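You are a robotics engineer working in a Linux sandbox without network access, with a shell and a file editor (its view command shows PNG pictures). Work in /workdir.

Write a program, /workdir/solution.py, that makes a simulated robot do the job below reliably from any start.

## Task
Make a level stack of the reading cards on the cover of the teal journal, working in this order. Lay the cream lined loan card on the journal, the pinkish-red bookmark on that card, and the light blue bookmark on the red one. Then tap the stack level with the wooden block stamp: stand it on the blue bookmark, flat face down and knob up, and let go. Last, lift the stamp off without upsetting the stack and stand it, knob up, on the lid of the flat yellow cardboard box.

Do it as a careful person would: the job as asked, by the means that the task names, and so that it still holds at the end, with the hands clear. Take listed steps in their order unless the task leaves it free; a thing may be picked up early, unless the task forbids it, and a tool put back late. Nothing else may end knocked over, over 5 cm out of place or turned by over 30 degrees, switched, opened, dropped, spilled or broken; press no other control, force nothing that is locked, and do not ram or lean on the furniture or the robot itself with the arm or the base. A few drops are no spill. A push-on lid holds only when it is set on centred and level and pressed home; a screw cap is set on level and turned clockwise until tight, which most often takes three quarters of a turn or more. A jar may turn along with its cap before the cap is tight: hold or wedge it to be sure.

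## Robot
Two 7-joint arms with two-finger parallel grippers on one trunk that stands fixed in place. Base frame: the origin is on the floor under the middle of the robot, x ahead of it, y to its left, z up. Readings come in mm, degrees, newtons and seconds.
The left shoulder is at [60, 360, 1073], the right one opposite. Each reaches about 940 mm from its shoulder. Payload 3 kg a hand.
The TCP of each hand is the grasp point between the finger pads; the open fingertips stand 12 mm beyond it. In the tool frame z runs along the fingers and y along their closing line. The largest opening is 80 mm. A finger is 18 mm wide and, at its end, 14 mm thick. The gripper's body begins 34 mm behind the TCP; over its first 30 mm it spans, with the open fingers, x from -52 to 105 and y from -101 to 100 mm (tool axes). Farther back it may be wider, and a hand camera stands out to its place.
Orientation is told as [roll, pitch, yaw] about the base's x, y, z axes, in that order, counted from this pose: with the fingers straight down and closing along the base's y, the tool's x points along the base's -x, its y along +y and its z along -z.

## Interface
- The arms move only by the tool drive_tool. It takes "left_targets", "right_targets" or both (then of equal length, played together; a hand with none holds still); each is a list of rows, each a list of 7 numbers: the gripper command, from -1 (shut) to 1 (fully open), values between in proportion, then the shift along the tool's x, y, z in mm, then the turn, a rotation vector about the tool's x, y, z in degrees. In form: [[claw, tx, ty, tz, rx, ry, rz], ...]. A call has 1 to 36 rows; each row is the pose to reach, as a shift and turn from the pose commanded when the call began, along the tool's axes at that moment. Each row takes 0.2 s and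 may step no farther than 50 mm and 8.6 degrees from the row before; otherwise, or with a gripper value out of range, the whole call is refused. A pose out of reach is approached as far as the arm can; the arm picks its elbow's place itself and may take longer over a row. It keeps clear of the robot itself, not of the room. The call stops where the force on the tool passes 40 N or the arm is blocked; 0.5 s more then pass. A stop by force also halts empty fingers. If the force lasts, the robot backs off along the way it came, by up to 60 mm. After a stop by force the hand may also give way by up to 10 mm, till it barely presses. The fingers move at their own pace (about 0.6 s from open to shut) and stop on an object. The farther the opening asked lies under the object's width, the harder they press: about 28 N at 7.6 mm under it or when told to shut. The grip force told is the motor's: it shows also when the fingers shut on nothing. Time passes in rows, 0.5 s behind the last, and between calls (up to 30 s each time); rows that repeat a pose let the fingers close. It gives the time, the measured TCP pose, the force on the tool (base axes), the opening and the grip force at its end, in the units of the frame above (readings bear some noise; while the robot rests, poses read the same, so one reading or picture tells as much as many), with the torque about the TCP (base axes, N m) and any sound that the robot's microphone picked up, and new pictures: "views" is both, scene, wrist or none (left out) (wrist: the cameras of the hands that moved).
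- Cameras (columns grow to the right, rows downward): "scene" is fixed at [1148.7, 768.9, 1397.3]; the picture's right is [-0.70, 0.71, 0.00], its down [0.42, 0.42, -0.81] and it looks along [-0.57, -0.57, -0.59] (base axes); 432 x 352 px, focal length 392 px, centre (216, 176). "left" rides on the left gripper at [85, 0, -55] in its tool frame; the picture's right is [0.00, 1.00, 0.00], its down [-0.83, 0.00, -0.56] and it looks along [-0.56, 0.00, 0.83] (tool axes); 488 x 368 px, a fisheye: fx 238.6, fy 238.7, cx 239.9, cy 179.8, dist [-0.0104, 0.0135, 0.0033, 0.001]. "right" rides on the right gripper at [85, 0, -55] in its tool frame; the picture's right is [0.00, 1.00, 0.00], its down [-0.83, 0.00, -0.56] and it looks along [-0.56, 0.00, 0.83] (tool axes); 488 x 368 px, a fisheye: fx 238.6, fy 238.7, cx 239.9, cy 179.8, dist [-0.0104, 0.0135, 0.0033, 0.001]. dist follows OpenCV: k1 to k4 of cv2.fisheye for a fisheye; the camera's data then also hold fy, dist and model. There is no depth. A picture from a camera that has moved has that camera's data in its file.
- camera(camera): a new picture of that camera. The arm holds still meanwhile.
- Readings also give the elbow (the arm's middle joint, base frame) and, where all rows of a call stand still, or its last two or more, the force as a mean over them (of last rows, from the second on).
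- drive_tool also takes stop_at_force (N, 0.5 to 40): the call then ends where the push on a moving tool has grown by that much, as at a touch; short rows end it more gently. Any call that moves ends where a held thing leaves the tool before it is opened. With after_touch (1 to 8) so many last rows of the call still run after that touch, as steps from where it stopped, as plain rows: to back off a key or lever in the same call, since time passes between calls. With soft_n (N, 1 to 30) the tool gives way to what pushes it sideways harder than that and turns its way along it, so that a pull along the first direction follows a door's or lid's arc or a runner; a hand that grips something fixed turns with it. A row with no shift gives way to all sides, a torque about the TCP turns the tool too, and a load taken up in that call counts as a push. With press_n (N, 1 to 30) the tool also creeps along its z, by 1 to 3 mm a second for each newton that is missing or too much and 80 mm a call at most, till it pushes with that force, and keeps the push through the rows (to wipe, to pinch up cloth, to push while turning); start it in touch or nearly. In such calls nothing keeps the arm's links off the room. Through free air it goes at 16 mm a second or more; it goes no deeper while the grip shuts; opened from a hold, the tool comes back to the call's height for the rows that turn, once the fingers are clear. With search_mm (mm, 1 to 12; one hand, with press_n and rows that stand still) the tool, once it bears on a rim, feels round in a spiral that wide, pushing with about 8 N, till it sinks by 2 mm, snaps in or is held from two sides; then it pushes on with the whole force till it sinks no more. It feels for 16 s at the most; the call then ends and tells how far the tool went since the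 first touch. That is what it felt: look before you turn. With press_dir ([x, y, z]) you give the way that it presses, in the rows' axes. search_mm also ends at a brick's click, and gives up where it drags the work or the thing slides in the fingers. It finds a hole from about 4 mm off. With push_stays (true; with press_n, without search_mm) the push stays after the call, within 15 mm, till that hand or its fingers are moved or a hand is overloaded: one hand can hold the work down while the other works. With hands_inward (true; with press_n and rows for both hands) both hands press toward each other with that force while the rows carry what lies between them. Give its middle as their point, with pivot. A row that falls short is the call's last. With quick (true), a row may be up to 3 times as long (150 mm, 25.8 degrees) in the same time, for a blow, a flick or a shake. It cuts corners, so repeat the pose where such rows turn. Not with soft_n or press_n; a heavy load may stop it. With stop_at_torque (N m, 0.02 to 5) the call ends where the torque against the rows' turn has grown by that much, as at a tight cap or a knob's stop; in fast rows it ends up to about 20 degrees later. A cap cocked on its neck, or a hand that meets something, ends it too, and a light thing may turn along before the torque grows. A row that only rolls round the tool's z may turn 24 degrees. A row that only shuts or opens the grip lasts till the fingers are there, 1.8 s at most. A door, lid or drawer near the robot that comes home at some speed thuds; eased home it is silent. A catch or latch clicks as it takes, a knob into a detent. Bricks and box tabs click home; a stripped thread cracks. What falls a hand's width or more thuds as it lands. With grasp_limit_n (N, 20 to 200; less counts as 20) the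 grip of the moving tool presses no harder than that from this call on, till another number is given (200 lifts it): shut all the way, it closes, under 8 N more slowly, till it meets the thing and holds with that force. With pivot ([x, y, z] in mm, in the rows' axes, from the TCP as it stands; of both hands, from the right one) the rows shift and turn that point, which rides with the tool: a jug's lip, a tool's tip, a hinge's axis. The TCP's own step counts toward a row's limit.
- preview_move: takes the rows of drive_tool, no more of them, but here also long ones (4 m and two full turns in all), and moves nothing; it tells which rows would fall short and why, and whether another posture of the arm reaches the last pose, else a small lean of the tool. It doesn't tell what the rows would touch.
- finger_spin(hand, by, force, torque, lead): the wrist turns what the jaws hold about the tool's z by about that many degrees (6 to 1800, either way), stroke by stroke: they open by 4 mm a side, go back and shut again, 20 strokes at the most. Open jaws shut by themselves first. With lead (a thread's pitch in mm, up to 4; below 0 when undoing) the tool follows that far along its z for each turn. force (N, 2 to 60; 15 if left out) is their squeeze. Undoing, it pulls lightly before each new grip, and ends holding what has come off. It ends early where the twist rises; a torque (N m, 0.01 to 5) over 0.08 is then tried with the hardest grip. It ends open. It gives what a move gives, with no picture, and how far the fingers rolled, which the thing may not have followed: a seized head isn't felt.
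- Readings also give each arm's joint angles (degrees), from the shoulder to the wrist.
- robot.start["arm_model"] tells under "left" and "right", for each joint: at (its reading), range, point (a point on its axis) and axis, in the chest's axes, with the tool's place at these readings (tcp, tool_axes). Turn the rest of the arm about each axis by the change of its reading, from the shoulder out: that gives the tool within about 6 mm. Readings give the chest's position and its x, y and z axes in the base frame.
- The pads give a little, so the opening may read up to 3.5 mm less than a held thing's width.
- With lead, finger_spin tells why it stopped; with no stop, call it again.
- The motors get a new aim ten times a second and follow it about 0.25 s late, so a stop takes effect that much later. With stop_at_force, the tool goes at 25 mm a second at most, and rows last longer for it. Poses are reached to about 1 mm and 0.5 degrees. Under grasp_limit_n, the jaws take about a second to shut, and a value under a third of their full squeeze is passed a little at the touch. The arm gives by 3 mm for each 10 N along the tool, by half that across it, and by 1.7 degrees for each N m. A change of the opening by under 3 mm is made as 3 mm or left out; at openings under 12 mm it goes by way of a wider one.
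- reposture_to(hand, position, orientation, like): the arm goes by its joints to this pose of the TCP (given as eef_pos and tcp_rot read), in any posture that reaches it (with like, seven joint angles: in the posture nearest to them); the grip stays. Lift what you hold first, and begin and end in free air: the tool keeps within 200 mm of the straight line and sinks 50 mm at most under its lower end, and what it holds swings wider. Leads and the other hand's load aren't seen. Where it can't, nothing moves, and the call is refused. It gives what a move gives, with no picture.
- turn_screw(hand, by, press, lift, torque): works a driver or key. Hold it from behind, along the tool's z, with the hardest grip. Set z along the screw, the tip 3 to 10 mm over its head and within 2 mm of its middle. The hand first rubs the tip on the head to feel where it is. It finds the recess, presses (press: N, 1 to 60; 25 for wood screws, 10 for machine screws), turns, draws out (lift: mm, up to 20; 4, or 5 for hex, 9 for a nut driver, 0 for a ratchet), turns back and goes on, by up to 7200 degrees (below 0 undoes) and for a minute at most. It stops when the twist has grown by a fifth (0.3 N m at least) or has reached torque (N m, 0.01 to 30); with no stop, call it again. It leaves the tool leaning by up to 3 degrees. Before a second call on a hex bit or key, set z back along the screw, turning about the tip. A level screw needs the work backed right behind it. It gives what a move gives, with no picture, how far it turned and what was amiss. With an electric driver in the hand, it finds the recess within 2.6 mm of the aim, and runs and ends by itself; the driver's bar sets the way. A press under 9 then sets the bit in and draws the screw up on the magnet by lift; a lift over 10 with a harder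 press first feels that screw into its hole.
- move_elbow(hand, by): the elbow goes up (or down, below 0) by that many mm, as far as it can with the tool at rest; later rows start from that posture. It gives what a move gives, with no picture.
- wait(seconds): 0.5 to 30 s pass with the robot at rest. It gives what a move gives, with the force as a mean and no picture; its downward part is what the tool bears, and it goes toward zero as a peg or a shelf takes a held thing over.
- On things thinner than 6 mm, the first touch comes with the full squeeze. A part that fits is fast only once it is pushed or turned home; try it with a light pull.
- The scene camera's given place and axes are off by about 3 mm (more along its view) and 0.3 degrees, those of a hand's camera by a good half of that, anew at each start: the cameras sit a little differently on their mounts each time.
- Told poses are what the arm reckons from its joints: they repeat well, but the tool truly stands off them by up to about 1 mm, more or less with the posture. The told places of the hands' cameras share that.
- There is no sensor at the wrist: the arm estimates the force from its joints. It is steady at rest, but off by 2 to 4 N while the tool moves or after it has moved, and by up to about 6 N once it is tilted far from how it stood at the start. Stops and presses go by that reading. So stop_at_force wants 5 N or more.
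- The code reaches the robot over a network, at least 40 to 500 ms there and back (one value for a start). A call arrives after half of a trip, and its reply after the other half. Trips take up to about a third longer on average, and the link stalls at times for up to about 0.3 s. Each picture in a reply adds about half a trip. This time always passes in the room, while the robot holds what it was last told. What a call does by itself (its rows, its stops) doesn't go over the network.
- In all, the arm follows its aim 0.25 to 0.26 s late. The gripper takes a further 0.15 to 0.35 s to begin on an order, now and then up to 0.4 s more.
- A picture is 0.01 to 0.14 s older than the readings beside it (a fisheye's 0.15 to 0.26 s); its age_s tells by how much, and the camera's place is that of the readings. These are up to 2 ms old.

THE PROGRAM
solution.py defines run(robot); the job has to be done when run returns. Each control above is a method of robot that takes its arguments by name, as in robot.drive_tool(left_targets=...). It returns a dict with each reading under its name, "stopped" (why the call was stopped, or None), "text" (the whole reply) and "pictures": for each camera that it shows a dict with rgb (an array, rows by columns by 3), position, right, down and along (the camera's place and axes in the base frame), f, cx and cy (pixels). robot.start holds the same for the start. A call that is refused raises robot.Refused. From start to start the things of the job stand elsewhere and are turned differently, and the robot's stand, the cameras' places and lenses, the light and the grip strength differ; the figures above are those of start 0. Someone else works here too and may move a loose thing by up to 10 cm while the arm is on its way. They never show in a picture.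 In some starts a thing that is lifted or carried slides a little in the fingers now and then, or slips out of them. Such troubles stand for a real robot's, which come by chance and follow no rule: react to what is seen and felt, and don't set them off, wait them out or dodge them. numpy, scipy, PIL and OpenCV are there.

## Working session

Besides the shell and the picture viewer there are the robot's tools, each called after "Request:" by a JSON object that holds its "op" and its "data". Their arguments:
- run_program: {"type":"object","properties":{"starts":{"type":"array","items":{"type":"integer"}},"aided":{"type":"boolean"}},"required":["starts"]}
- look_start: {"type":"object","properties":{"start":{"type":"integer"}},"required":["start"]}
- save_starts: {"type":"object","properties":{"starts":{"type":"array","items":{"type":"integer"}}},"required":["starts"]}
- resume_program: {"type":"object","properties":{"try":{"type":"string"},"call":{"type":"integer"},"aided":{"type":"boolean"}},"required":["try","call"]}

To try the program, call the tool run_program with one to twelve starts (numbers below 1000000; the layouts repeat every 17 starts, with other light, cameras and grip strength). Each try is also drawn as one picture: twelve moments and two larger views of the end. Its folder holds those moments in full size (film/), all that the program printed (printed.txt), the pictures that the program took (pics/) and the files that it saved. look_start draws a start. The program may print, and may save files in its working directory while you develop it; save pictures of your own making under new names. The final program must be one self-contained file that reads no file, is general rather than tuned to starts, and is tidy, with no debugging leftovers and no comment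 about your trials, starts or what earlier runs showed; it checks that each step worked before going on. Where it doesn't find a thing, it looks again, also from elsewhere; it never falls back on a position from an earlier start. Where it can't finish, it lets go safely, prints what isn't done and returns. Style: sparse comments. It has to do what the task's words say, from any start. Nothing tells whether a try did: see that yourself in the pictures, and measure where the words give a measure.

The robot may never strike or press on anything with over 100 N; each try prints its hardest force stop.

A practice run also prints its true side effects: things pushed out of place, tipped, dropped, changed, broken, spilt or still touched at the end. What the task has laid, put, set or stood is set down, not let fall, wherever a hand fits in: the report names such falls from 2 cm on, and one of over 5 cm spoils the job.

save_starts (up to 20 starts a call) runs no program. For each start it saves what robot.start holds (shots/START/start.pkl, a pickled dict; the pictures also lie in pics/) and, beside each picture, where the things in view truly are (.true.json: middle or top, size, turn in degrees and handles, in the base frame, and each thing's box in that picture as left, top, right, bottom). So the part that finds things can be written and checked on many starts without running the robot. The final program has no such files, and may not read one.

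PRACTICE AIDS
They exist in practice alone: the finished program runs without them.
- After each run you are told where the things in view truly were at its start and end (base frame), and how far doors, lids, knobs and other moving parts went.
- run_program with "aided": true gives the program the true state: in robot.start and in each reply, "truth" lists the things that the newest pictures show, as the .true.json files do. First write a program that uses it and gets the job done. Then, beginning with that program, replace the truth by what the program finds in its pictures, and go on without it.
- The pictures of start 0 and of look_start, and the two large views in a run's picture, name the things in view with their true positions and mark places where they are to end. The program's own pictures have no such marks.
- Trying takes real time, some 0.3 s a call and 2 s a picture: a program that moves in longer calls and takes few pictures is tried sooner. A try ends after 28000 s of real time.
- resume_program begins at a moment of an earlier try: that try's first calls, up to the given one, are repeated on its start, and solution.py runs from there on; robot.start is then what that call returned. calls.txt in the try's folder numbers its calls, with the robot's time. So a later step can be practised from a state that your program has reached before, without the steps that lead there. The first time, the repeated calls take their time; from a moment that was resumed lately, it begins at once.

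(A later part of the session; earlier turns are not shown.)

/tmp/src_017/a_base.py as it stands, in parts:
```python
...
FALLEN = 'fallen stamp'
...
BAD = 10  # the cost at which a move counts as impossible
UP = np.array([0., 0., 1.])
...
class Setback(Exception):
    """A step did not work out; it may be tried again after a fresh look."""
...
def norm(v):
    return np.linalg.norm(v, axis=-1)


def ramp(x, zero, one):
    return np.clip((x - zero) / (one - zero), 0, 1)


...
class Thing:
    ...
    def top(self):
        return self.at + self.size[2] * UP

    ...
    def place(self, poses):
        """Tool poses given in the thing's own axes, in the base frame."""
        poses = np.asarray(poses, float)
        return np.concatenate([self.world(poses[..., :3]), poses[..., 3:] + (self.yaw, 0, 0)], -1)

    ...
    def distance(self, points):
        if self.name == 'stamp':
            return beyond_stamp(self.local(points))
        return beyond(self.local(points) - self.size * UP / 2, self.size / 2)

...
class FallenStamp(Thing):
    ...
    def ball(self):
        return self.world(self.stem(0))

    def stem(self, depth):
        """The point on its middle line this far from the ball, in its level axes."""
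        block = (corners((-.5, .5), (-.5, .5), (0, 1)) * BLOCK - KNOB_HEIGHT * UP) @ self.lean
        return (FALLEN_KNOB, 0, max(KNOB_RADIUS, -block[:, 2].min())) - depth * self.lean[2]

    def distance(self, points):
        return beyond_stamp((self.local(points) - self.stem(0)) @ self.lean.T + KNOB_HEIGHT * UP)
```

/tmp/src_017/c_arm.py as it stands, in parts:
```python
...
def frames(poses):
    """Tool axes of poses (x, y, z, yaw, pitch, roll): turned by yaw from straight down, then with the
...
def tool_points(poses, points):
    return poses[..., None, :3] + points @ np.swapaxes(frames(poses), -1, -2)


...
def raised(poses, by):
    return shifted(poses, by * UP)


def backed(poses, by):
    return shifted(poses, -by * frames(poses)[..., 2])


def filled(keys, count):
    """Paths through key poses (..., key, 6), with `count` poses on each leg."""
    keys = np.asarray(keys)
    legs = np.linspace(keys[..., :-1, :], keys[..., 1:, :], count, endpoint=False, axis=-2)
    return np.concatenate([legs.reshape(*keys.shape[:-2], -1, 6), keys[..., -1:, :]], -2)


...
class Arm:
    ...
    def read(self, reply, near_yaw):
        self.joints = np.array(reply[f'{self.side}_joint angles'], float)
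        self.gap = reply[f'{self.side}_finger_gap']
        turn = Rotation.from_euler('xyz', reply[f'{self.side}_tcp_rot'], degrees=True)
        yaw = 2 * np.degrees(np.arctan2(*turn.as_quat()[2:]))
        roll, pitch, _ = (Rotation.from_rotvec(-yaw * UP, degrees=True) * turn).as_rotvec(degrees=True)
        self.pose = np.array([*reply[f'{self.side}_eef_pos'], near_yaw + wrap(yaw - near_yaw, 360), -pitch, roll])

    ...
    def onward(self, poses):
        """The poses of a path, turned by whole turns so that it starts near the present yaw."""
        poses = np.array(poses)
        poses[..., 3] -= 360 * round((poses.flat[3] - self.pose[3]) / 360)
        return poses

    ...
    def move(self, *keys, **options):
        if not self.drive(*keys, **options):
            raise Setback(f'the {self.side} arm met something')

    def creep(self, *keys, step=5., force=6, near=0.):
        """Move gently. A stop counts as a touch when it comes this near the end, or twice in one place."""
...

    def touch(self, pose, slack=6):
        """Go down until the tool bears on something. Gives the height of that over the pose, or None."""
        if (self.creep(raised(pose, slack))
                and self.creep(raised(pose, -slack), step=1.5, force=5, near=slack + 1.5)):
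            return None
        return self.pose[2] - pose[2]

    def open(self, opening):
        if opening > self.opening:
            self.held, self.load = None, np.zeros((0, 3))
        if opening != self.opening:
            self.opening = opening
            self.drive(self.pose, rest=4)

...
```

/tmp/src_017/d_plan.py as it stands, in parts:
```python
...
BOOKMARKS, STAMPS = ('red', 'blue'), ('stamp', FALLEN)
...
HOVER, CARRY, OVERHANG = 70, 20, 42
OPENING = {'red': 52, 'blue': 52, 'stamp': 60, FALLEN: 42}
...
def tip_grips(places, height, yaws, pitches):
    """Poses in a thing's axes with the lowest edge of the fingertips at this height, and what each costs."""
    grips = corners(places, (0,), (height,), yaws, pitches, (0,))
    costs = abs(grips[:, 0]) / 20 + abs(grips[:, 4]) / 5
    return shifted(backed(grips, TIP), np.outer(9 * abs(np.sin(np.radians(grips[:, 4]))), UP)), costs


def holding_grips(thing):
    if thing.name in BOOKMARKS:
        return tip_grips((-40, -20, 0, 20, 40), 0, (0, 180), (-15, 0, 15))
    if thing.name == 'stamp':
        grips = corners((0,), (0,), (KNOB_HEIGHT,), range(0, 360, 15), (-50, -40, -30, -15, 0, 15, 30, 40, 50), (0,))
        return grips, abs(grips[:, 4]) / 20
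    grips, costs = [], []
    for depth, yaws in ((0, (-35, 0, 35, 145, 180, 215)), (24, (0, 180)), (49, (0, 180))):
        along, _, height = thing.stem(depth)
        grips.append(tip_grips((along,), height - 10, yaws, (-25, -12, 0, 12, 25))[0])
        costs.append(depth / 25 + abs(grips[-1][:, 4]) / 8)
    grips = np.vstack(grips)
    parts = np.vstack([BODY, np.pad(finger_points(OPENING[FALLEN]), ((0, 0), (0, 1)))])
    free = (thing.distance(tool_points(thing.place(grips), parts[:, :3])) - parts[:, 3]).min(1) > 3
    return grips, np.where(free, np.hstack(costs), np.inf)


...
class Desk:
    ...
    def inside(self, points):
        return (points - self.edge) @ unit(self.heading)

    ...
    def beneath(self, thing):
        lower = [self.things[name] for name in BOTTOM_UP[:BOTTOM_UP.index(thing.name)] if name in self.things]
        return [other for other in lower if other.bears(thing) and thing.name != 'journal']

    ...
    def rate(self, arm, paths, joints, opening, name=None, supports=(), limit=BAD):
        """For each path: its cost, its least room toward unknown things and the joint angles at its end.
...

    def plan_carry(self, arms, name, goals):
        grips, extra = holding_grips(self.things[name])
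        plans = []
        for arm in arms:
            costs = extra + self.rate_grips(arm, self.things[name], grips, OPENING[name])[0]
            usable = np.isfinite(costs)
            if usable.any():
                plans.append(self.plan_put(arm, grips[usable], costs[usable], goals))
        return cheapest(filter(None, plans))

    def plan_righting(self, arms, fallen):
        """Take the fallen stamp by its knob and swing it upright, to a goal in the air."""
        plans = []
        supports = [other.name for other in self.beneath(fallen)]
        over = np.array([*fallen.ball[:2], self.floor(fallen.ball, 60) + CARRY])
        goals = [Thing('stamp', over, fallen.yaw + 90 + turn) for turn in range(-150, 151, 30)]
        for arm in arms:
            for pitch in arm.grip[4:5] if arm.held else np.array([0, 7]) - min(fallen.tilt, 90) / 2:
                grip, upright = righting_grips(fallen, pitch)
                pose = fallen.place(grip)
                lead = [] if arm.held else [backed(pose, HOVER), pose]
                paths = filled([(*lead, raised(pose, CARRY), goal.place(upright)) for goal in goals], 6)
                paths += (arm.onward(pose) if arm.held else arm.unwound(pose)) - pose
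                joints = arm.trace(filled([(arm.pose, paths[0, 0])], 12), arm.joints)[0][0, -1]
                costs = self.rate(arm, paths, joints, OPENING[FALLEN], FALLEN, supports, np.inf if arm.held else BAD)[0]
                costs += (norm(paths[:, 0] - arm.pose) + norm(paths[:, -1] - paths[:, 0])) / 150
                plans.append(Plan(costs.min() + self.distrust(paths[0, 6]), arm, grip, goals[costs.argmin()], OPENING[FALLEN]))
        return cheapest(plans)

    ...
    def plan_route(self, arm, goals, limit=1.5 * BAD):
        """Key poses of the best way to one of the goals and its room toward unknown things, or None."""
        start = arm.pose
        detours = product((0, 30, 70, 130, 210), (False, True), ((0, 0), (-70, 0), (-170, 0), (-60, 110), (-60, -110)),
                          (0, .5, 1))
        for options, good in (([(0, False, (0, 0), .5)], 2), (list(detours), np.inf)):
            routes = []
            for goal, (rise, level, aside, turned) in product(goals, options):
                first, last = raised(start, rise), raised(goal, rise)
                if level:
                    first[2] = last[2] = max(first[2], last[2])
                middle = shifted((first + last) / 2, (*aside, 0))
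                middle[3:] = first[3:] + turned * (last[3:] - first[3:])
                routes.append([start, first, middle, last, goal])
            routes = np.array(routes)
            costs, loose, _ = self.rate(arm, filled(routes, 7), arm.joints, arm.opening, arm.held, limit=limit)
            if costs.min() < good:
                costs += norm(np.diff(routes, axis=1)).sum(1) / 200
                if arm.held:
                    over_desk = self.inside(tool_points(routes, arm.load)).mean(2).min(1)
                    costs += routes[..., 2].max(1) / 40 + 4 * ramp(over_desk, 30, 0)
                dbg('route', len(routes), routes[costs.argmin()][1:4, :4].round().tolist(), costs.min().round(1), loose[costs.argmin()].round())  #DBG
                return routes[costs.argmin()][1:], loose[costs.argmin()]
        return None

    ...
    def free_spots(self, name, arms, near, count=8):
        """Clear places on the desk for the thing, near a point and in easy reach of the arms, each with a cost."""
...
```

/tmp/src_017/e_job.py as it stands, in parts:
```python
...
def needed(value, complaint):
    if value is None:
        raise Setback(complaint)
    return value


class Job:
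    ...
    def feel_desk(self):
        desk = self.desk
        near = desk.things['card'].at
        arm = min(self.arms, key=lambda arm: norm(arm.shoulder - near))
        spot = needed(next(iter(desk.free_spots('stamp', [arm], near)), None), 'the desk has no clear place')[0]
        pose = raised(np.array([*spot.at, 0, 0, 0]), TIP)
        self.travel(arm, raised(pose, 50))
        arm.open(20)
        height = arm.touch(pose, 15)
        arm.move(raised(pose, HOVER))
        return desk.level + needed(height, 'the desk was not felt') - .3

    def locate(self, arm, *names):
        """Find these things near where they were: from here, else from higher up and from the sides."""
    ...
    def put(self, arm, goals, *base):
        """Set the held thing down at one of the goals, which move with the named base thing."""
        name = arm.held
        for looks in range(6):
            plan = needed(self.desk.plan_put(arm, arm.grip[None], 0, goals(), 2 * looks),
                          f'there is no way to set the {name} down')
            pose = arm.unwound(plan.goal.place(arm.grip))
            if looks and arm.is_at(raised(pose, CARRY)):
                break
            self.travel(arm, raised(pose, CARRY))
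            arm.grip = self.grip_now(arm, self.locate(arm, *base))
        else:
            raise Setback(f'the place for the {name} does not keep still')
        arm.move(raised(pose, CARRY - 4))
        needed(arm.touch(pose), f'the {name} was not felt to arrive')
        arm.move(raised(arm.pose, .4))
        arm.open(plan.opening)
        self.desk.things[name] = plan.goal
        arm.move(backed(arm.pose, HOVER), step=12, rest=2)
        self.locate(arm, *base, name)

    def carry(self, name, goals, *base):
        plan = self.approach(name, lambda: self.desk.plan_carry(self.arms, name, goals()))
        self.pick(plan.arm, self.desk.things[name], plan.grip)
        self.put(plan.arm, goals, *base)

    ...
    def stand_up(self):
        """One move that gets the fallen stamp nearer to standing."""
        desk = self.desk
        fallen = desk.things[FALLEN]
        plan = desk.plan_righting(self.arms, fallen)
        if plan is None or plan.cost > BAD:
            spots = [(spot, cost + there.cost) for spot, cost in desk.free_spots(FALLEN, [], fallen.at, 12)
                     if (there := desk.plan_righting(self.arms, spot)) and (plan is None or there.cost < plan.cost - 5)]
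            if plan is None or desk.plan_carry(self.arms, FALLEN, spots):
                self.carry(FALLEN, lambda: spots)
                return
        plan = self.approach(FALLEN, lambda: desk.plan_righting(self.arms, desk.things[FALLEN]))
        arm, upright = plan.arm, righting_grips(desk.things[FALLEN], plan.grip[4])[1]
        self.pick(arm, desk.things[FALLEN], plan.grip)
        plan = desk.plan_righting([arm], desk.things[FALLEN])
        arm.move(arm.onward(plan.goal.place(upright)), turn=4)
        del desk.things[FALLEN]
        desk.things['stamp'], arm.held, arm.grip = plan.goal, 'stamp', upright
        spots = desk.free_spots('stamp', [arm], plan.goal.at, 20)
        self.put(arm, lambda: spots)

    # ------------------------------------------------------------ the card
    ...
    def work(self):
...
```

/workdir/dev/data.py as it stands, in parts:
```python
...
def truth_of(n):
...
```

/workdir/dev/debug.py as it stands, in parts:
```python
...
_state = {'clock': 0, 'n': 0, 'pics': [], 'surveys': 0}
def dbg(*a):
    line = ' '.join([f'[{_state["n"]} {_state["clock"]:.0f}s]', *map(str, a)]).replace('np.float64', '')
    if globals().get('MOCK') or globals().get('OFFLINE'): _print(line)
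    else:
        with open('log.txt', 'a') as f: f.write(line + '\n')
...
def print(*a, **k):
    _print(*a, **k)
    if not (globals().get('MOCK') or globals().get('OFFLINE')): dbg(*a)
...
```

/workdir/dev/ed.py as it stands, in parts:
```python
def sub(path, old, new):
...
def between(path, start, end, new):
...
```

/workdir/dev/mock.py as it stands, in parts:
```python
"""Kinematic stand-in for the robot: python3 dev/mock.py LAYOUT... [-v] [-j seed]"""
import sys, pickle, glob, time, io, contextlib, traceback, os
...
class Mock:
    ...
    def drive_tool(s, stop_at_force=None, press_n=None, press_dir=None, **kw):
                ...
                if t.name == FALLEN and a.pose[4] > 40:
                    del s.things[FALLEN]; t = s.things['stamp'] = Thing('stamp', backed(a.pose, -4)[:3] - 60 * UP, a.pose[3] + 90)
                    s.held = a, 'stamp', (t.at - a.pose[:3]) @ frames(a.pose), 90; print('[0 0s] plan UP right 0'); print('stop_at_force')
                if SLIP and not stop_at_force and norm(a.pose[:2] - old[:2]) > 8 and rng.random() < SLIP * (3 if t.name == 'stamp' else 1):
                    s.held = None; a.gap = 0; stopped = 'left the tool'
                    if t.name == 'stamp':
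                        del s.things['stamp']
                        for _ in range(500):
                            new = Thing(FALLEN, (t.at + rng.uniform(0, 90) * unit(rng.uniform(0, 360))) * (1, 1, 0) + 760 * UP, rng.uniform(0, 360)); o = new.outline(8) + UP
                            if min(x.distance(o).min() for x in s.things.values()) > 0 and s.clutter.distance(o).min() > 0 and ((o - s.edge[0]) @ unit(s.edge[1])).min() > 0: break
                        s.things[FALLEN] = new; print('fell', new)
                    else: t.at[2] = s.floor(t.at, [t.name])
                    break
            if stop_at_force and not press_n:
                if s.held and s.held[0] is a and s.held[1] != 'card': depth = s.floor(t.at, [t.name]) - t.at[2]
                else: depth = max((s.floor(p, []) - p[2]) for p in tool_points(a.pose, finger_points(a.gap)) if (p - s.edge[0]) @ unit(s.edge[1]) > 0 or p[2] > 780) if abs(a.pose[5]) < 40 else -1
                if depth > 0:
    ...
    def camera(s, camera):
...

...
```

View /workdir/dev/o.png

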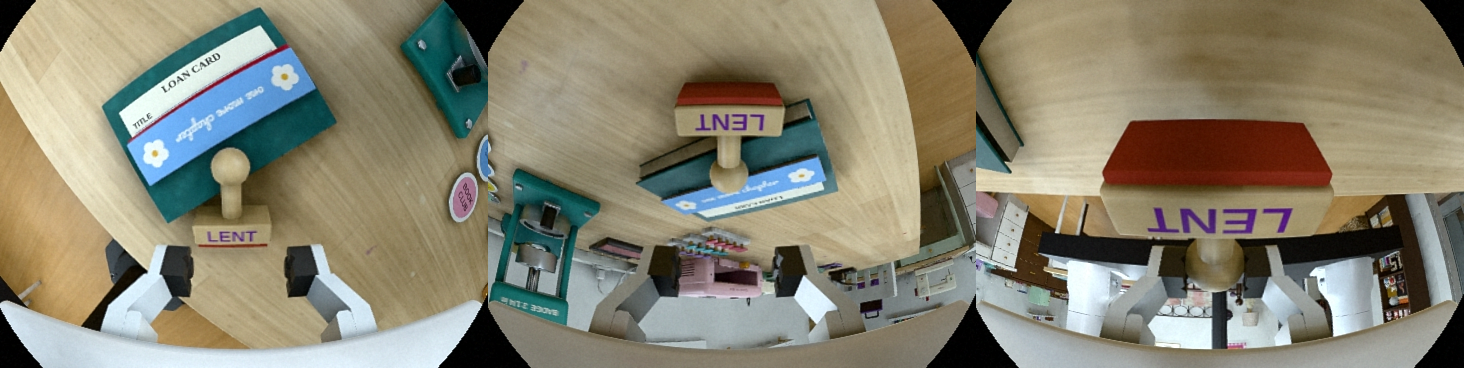

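```bash
cd /workdir && cat > dev/slips.py <<'EOF'
import re,glob,sys,numpy as np
for f in sorted(sum((glob.glob(f'/workdir/runs/{p}/log.txt') for p in sys.argv[2:]),[])):
    L=open(f).read().splitlines(); P=[]
    for i,l in enumerate(L):
        m=re.match(r"\[(\d+) \d+s\] ([lr]) (\d+) (\{.*?\})? ?\[(.*?)\] gap ([\d.]+) F \[(.*?)\] q \[(.*?)\] ?(.*)",l)
        if m: P.append((np.array(m[5].split(),float),m[3],m[9][11:18],m[1]))
        if 'Setback' in l and 'slipped' in l and re.search(sys.argv[1],l):
            name=l.split('the ')[1].split(' slipped')[0]
            nxt=next((x for x in L[i:] if '] plan' in x),'')
            j=L.index(nxt) if nxt else len(L)
            seen=[x.split('] ',1)[1] for x in L[i:j] if name.split()[-1]+' 0' in x]
            print(f.split('/')[-2],P[-1][3],name,'from',P[-2][0][:5].round(),'to',P[-1][0][:4].round(),P[-1][2],'/',P[-1][1],'->',seen[-1:] if 'stamp' in name else seen[:1])
EOF
python3 dev/slips.py . '012*' '013*' '015*' '016*' '017*' | sed -E 's/  +/ /g; s/\.([] ])/\1/g' | sort -k3,3 | cut -c1-170
```

```text
012_start38 133 blue from [ 694 -172 800 -64 15] to [674 -28 806 -75] row 10 / 12 -> ['flat blue 0.88 0.99 [679 -63.7 760.1] 107.8']
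012_start38 166 blue from [679 -62 798 -72 -0] to [645 182 813 -92] row 16 / 17 -> ['flat blue 0.62 0.71 [654.2 154.4 760.1] 90.9']
012_start43 147 blue from [689 -32 814 65 0] to [689 -30 810 65] row 1 ( / 1 -> ['flat blue 0.48 0.49 [700.1 -27.3 760.3] 65.2']
013_start46 131 blue from [ 756 -107 798 85 0] to [741 -74 800 97] row 4 ( / 17 -> ['flat blue 0.96 0.98 [ 752.7 -146.1 760.3] 86.7']
013_start51 121 blue from [ 604 -246 800 -65 15] to [ 613 -137 803 -61] row 7 ( / 14 -> ['flat blue 0.77 0.97 [ 628.6 -211 760.2] 116.3']
013_start52 100 blue from [ 588 -192 796 -52 -0] to [ 592 -105 802 -57] row 6 ( / 17 -> ['flat blue 0.92 1.0 [ 591.2 -129.6 759.4] 124.5']
013_start52 135 blue from [ 592 -130 798 124 0] to [593 -80 812 122] row 4 ( / 13 -> ['flat blue 0.75 0.7 [ 604.6 -131.9 759.4] 123.1']
013_start52 171 blue from [ 593 -18 804 -146 -0] to [594 42 810 -88] row 11 / 16 -> ['flat blue 0.63 0.58 [589.8 28.8 759.4] 84.0']
015_start45 97 blue from [579 -76 797 35 -0] to [634 206 813 16] row 17 / 21 -> ['flat blue 0.47 0.52 [631.1 177.3 759.7] 15.4']
016_start47 112 blue from [ 706 -129 799 -171 -15] to [ 633 -108 816 -109] row 12 / 16 -> ['flat blue 0.87 0.99 [666.8 -74.4 760.4] 61.9 ']
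016_start71 93 blue from [ 640 -158 797 -63 -0] to [667 -61 813 -84] row 8 ( / 13 -> ['flat blue 0.64 0.74 [ 668.8 -128.3 759.5] 97.9 ']
017_start75 105 blue from [695 -97 798 -55 -0] to [695 -97 798 -55] row 1 ( / 14 -> ['flat blue 0.86 0.92 [ 712.8 -132.3 760.4] 124.2 ']
017_start75 147 blue from [632 175 799 82 0] to [633 175 799 82] row 1 ( / 8 -> ['flat blue 0.53 0.6 [642.1 190.6 760.4] 82.3 ']
015_start56 55 card from [496 550 859 68 0] to [574 224 858 5] row 21 / 21 -> ['flat card 0.51 0.31 [594.2 127.6 759.8] 79.6']
016_start69 195 fallen stamp from [737 -98 803 7 -0] to [ 715 -110 800 66] row 12 / 18 -> ['fallen stamp 0.45 [ 692.5 -180.5 773 52 93 88 ]']
012_start42 106 red from [675 -36 797 -60 -0] to [657 183 811 4] row 15 / 15 -> ['flat red 0.51 0.52 [ 852 -722.6 760 ] -1.4']
013_start45 110 red from [ 642 114 797 -206 0] to [ 644 201 810 -180] row 7 ( / 11 -> ['flat red 0.62 0.61 [643.9 172.5 759.6] -0.8']
016_start45 89 red from [598 36 797 -29 0] to [628 175 806 -1] row 10 / 15 -> ['flat red 0.85 0.98 [624 149.5 759.6] 174.4 ']
016_start70 106 red from [733 -75 775 -99 15] to [734 -75 799 -99] row 4 ( / 4 -> ['flat red 0.91 0.91 [728.8 -94 760.4] 80.3 ']
012_start43 180 stamp from [739 307 846 73 -0] to [720 173 853 28] row 9 ( / 12 -> ['stamp 0.47 [724.5 215.5 760.3 159 ]']
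012_start43 228 stamp from [688 -34 870 -44 -0] to [ 655 -259 866 -37] row 14 / 14 -> ['stamp 0.4 [ 893 -258.5 760.3 3 ]']
015_start47 159 stamp from [612 194 869 -65 15] to [614 21 868 -60] row 11 / 14 -> ['stamp 0.4 [ 882.5 -160.5 760.2 3 ]']
015_start55 167 stamp from [ 651 -135 866 -2 0] to [ 656 -275 864 0] row 8 ( / 16 -> ['stamp 0.39 [ 881 -172.5 759.7 5 ]']
015_start58 142 stamp from [676 -94 865 22 15] to [ 688 -193 866 25] row 6 ( / 15 -> ['fallen stamp 0.37 [ 590 -104 760.9 144 ]']
015_start65 156 stamp from [649 277 869 -98 15] to [649 277 870 -98] row 1 ( / 12 -> ['stamp 0.55 [631.8 281.2 784.1 67 ]']
016_start69 160 stamp from [596 64 869 111 40] to [ 626 -135 865 89] row 13 / 17 -> ['fallen stamp 0.43 [735.5 -97.5 773 8 91 94 ]']
016_start69 280 stamp from [ 708 -177 892 -11 40] to [ 714 -239 893 -11] row 13 / 18 -> ['fallen stamp 0.42 [ 770.5 -135 772 59 94 86 ]']
017_start80 147 stamp from [694 94 869 -92 30] to [676 15 869 -85] row 6 ( / 14 -> ['fallen stamp 0.5 [653 -50.5 774.5 257 91 92 ]']
017_start80 232 stamp from [574 32 914 58 45] to [626 -66 854 86] row 10 / 11 -> ['fallen stamp 0.49 [675 61.5 789.5 42 73 98 ]']
017_start82 153 stamp from [ 645 286 868 -112 15] to [ 684 88 865 -108] row 12 / 12 -> ['fallen stamp 0.43 [744 0.5 773.4 304 89 89 ]']
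```

```bash
cd /workdir && cat > /tmp/e3.py <<'EOF'
import sys; sys.path.insert(0, '/workdir/dev')
from ed import *
sub('d_plan.py', '''    for depth, yaws in ((0, (-35, 0, 35, 145, 180, 215)), (24, (0, 180)), (49, (0, 180))):
        along, _, height = thing.stem(depth)
        grips.append(tip_grips((along,), height - 10, yaws, (-25, -12, 0, 12, 25))[0])
        costs.append(depth / 25 + abs(grips[-1][:, 4]) / 8)
''', '''    for depth, reach in product((0, 24, 49), (10, 6)):
        along, _, height = thing.stem(depth)
        yaws = (0, 180) if depth else (-35, 0, 35, 145, 180, 215)
        grips.append(tip_grips((along,), height - reach, yaws, (-25, -12, 0, 12, 25))[0])
        costs.append(depth / 25 + (10 - reach) * 1.5 + abs(grips[-1][:, 4]) / 8)
''')
sub('d_plan.py', '''        supports = [other.name for other in self.beneath(fallen)]
        over =''', '''        supports = [name for name, other in self.things.items() if other.top[2] < fallen.ball[2] - 9]
        over =''')
sub('c_arm.py', '''    def touch(self, pose, slack=6):
        """Go down until the tool bears on something. Gives the height of that over the pose, or None."""
        if (self.creep(raised(pose, slack))
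                and self.creep(raised(pose, -slack), step=1.5, force=5, near=slack + 1.5)):''', '''    def touch(self, pose, above=6, below=6):
        """Go down until the tool bears on something. Gives the height of that over the pose, or None."""
        if (self.creep(raised(pose, above))
                and self.creep(raised(pose, -below), step=1.5, force=5, near=below + 1.5)):''')
sub('e_job.py', 'height = arm.touch(pose, 15)', 'height = arm.touch(pose, 15, 15)')
sub('e_job.py', '''            raise Setback(f'the place for the {name} does not keep still')
        arm.move(raised(pose, CARRY - 4))
        needed(arm.touch(pose), f'the {name} was not felt to arrive')
        arm.move(raised(arm.pose, .4))
        arm.open(plan.opening)
        self.desk.things[name] = plan.goal
        arm.move(backed(arm.pose, HOVER), step=12, rest=2)
        self.locate(arm, *base, name)
''', '''            raise Setback(f'the place for the {name} does not keep still')
        self.set_down(arm, plan.goal, *base)

    def set_down(self, arm, goal, *base):
        pose = arm.onward(goal.place(arm.grip))
        arm.move(raised(pose, CARRY - 4))
        needed(arm.touch(pose, below=25), f'the {goal.name} was not felt to arrive')
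        arm.move(raised(arm.pose, .4))
        arm.open(OPENING[goal.name])
        self.desk.things[goal.name] = goal
        arm.move(backed(arm.pose, HOVER), step=12, rest=2)
        self.locate(arm, *base, goal.name)
''')
sub('e_job.py', '''        spots = desk.free_spots('stamp', [arm], plan.goal.at, 20)
        self.put(arm, lambda: spots)
''', '''        below = replace(plan.goal, at=np.array([*plan.goal.at[:2], desk.level]))
        if desk.can_lower(arm, below):
            self.set_down(arm, below)
        else:
            spots = desk.free_spots('stamp', [arm], below.at, 20)
            self.put(arm, lambda: spots)
''')
sub('d_plan.py', '''    def plan_carry(self, arms, name, goals):''', '''    def can_lower(self, arm, goal):
        pose = arm.onward(goal.place(arm.grip))
        cost = self.rate(arm, filled([(arm.pose, pose, backed(pose, HOVER))], 4), arm.joints, OPENING[goal.name], goal.name)[0]
        outline = goal.outline(8) + UP
        return cost[0] < BAD and min(self.inside(outline).min(), self.clutter.distance(outline).min()) > 12

    def plan_carry(self, arms, name, goals):''')
EOF
python3 /tmp/e3.py; python3 - <<'EOF'
import re,glob,sys,numpy as np
sys.path.insert(0,'dev')
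from data import truth_of
seen={}
for f in sorted(glob.glob('runs/01[567]*/log.txt')):
    n=int(f.split('start')[1].split('/')[0])%17
    l=[x for x in open(f) if '] edge 0' in x][0]
    v=[float(x) for x in re.findall(r'-?\d+\.\d*',l.split('array')[1])]
    seen[n]=v
for n,v in sorted(seen.items()):
    t=truth_of(n); u=np.array([np.cos(np.radians(v[3])),np.sin(np.radians(v[3]))])
    print(n,[round((t[k][0]-v[:2])@u) for k in('stamp','journal','box')],end='; ')
EOF
```

```text
0 [350, 127, 204]; 1 [355, 75, 247]; 2 [250, 49, 133]; 3 [318, 156, 177]; 4 [284, 141, 121]; 5 [307, 72, 220]; 6 [394, 236, 187]; 7 [258, 88, 165]; 8 [299, 144, 210]; 9 [179, 147, 101]; 10 [275, 74, 75]; 11 [258, 148, 185]; 12 [275, 148, 73]; 13 [169, 121, 68]; 14 [306, 125, 178]; 15 [238, 121, 249]; 16 [297, 84, 123]; 
```

```bash
cd /workdir && cat > /tmp/e4.py <<'EOF'
import sys; sys.path.insert(0, '/workdir/dev')
from ed import *
between('d_plan.py', '        start = arm.pose\n        detours', '            routes = []\n', '''        start, tumbles = arm.pose, arm.held in STAMPS
        inward = ((0, 0), (50, 0), (100, 0)) if tumbles else ((0, 0),)
        direct = product((0,), (False,), inward, (.5,))
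        detours = product((0, 30, 70, 130, 210), (False, True), (*inward, (-70, 0), (-170, 0), (-60, 110), (-60, -110)),
                          (0, .5, 1))
        for options, good in ((direct, 2), (detours, np.inf)):
''')
sub('d_plan.py', '''            costs, loose, _ = self.rate(arm, filled(routes, 7), arm.joints, arm.opening, arm.held, limit=limit)
''', '''            paths = filled(routes, 7)
            costs, loose, _ = self.rate(arm, paths, arm.joints, arm.opening, arm.held, limit=limit)
''')
sub('d_plan.py', '''                    over_desk = self.inside(tool_points(routes, arm.load)).mean(2).min(1)
                    costs += routes[..., 2].max(1) / 40 + 4 * ramp(over_desk, 30, 0)
''', '''                    from_edge = self.inside(tool_points(paths, arm.load)).mean(2)
                    costs += routes[..., 2].max(1) / 40 + 4 * ramp(from_edge.min(1), 30, 0)
                    costs += 12 * tumbles * ramp(from_edge, 150, 40).mean(1)
''')
EOF
python3 /tmp/e4.py; cat > dev/exp_slip.py <<'EOF'

def run(robot):
    job = Job(robot)
    rng = np.random.default_rng(int(np.asarray(robot.start['pictures']['left']['rgb']).sum()) % 100000)
    real, left = robot.drive_tool, {'stamp': 2, FALLEN: 0, 'red': rng.random() < .5, 'blue': rng.random() < .8, 'card': rng.random() < .3}
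    def drive_tool(**kw):
        arm = job.active
        key = next(k for k in kw if k.endswith('_targets')); rows = np.array(kw[key])
        if arm and arm.held and len(kw) == 1 and left[arm.held] and norm(rows[-1, 1:4]) > 70 and len(rows) > 6 and rng.random() < .8:
            k = rng.integers(1, len(rows))
            at = arm.pose[:3] + frames(arm.pose) @ rows[min(k + 1, len(rows) - 1), 1:4]
            if job.desk.inside(at) > 30:
                left[arm.held] = int(left[arm.held]) - 1
                rows = np.vstack([rows, rows[-1:], rows[-1:], rows[-1:], rows[-1:]])[:k + 4]
                rows[k:, 0] = 2 * (arm.gap + 30) / 80 - 1
                real(**{key: rows.tolist()}); _state['n'] += 2
                real(**{key: [[rows[-1, 0], *(UP * z @ frames(arm.pose)), 0, 0, 0] for z in (7, 14)]})
                reply = real(**{key: [[-1, 0, 0, 0, 0, 0, 0]] * 2})
                dbg('EXPERIMENT dropped', arm.held)
                return reply
        return real(**kw)
    class Wrapped:
        def __getattr__(self, name): return drive_tool if name == 'drive_tool' else getattr(robot, name)
    for arm in job.arms: arm.robot = Wrapped()
    job.work()
EOF
dev/all.sh -s 7 2>&1 | cut -c1-170 | head -22;  grep -l "Not done\|CRASH" dev/mock/*.txt; grep -h Setback dev/mock/*.txt | sort | uniq -c
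```

```text
0 calls 269 pics 63 sim 460s cpu 32s margin 13 | caL1 caL1 reL2 blL9 stL18 stL6 faL20 faL3 UPR0 stL5 faL10 UPR0 stL5 | ['lay [0.] [674. 190. 777.] -48']
1 calls 534 pics 164 sim 850s cpu 75s margin 18 | caL1 caL1 reL2 blL2 stL4 faL18 faL3 UPR0 stL2 stR14 faL32 faL34 faL38 faL39 faL43 faR45 faL46 faL48 faR52 faL51 | ['lay 
2 calls 360 pics 91 sim 585s cpu 36s margin 12 | caL1 caL1 reR2 blR2 blL10 stL2 faL15 faL4 UPR0 stL2 stR7 faR6 UPR0 stR3 faR15 faR8 UPR0 stR2 | ['lay [2.9] [584.  39. 777
3 calls 190 pics 43 sim 340s cpu 21s margin 12 | caL2 caL3 caL2 reL2 blL4 stL14 stR6 | ['lay [0.] [679. -43. 777.] -98']
4 calls 196 pics 44 sim 349s cpu 18s margin 18 | caL5 caL1 reL16 blL7 stL2 stR9 faR6 UPR0 stR3 | ['lay [0.] [647. 172. 777.] -93']
5 calls 328 pics 76 sim 587s cpu 39s margin 8 | caL1 caL1 caL13 caL0 caL1 reL2 blL3 stL3 faL30 faL8 UPR0 faL9 UPR0 stL2 stR19 | ['lay [0.] [576. 190. 777.] -85']
6 calls 282 pics 70 sim 487s cpu 27s margin 11 | caL1 caL1 caL3 reL3 reR9 reL6 blL4 blL10 stL12 stR10 | ['lay [0.] [784.  87. 777.] 2']
7 calls 315 pics 77 sim 511s cpu 33s margin 18 | caL1 caL1 reL2 blL6 blR11 stR4 stR5 faR15 faR3 UPR0 stR2 faR15 faR2 UPR0 stR2 stR3 | ['lay [0.] [633. 195. 777.] -98']
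8 calls 433 pics 110 sim 724s cpu 46s margin 19 | caL1 caL1 reL2 blL7 blL11 stL3 faL15 faL3 UPR0 stL2 faL8 UPR0 stL2 faL16 faL2 UPR0 stL2 faR16 faR7 UPR0 stR3 stR4 | ['la
9 calls 281 pics 64 sim 482s cpu 35s margin 12 | caL1 caL1 reL4 blR8 stL8 stR6 faR13 faR2 UPR0 stR2 faR12 faR5 UPR0 stR2 | ['lay [0.] [691. -29. 777.] -116']
10 calls 142 pics 30 sim 244s cpu 16s margin 17 | caL1 caL2 reL2 blR9 stR7 stR4 | ['lay [0.] [616. 172. 777.] -122']
11 calls 326 pics 79 sim 566s cpu 38s margin 21 | caL1 caL1 reL2 reL12 reL2 blL3 stL2 stL7 faL15 faL3 UPR0 stL7 faR14 faR2 UPR0 stR2 | ['lay [0.4] [646. 249. 777.] 16']
12 calls 292 pics 73 sim 497s cpu 29s margin 13 | caL1 caL1 caL4 reL3 blR12 stL9 stL6 faR14 faR2 UPR0 stR2 faR8 UPR0 stR2 | ['lay [0.3] [695. 106. 777.] -18']
13 calls 191 pics 45 sim 326s cpu 23s margin 6 | caL2 caL4 reL2 blL8 stL1 stL4 faR8 UPR0 stR2 | ['lay [0.] [615. 193. 777.] -82']
14 calls 324 pics 92 sim 524s cpu 28s margin 5 | caL3 caL1 caL3 reL6 blL17 blL8 stL2 faL22 faL8 UPR0 faL7 UPR0 stL2 stL4 | ['lay [3.] [651. 280. 777.] -104']
15 calls 154 pics 30 sim 308s cpu 15s margin 11 | caL1 caL0 reL2 blL7 stL2 stR17 | ['lay [0.4] [648. 195. 777.] 0']
16 calls 234 pics 59 sim 375s cpu 24s margin 15 | caL1 caL1 caL3 reL3 blL3 stL12 stL7 faR12 faR2 UPR0 stR2 | ['lay [3.] [652. 242. 777.] -113']
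dev/mock/1.txt
      5 Setback: the blue slipped from the fingers
      6 Setback: the card slipped from the fingers
      1 Setback: the fallen stamp slipped from the fingers
     10 Setback: the fingers met something beside the stamp
      2 Setback: the red slipped from the fingers
     26 Setback: the stamp slipped from the fingers
```

```bash
cd /workdir && grep "fell" dev/mock/1.txt | cut -c1-150; grep -m1 -B4 "met something" dev/mock/1.txt | cut -c1-120;  grep -m1 "plan fallen stamp left 3[12]" dev/mock/1.txt
```

```text
fell Thing(name='fallen stamp', at=array([683.68927869, 112.93881536, 760.        ]), yaw=151.28734418143577)
fell Thing(name='fallen stamp', at=array([629.65439862,  63.71206886, 760.        ]), yaw=232.4499829483201)
[226 375s] picture left
[227 376s] l 1  [645.3  87.2 828.5  52.5 -25.   -0. ] gap 42.0 F [0 0 0] q [-9 45 33 98  1 50 69] 
[228 379s] l 12 {'stop_at_force': 6} [634.7  73.4 793.   52.5 -25.   -0. ] gap 42.0 F [0 0 0] q [-6 49 32 99  0 46 70] t
[229 380s] l 4 {'stop_at_force': 6} [633.8  72.2 793.   52.5 -25.   -0. ] gap 42.0 F [0 0 0] q [-6 49 32 99  0 46 70] to
Setback: the fingers met something beside the stamp
[223 369s] plan fallen stamp left 31.9 [ -6.   0.  19. 180. -25.   0.] 42 [742. 138. 760.] 232
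```

```bash
cd /workdir && python3 - <<'EOF'
s=open('dev/exp_slip.py').read()
s=s.replace('''    class Wrapped:
        def __getattr__(self, name): return drive_tool if name == 'drive_tool' else getattr(robot, name)
    for arm in job.arms: arm.robot = Wrapped()
''','''    def camera(camera):
        r = robot.camera(camera=camera)
        for t in r.get('truth', []) if camera == 'scene' else []:
            if any(k in t['name'] for k in ('bookmark', 'stamp', 'loan')): dbg('TRUTH', 'seen', {k: v for k, v in t.items() if k not in ('box', 'boxes', 'size', 'handles')})
        return r
    class Wrapped:
        def __getattr__(self, name): return {'drive_tool': drive_tool, 'camera': camera}.get(name) or getattr(robot, name)
    for arm in job.arms: arm.robot = Wrapped()
    job.robot = Wrapped()
''')
open('dev/exp_slip.py','w').write(s)
s=open('dev/mock.py').read()
s=s.replace("rng.uniform(0, 90) * unit","rng.uniform(0, 130) * unit")
open('dev/mock.py','w').write(s)
EOF
cat src/*.py dev/debug.py dev/exp_slip.py > solution.py; python3 -m py_compile solution.py; rm -rf __pycache__; cp -r src /tmp/src_018
```

```text
(no output)
```

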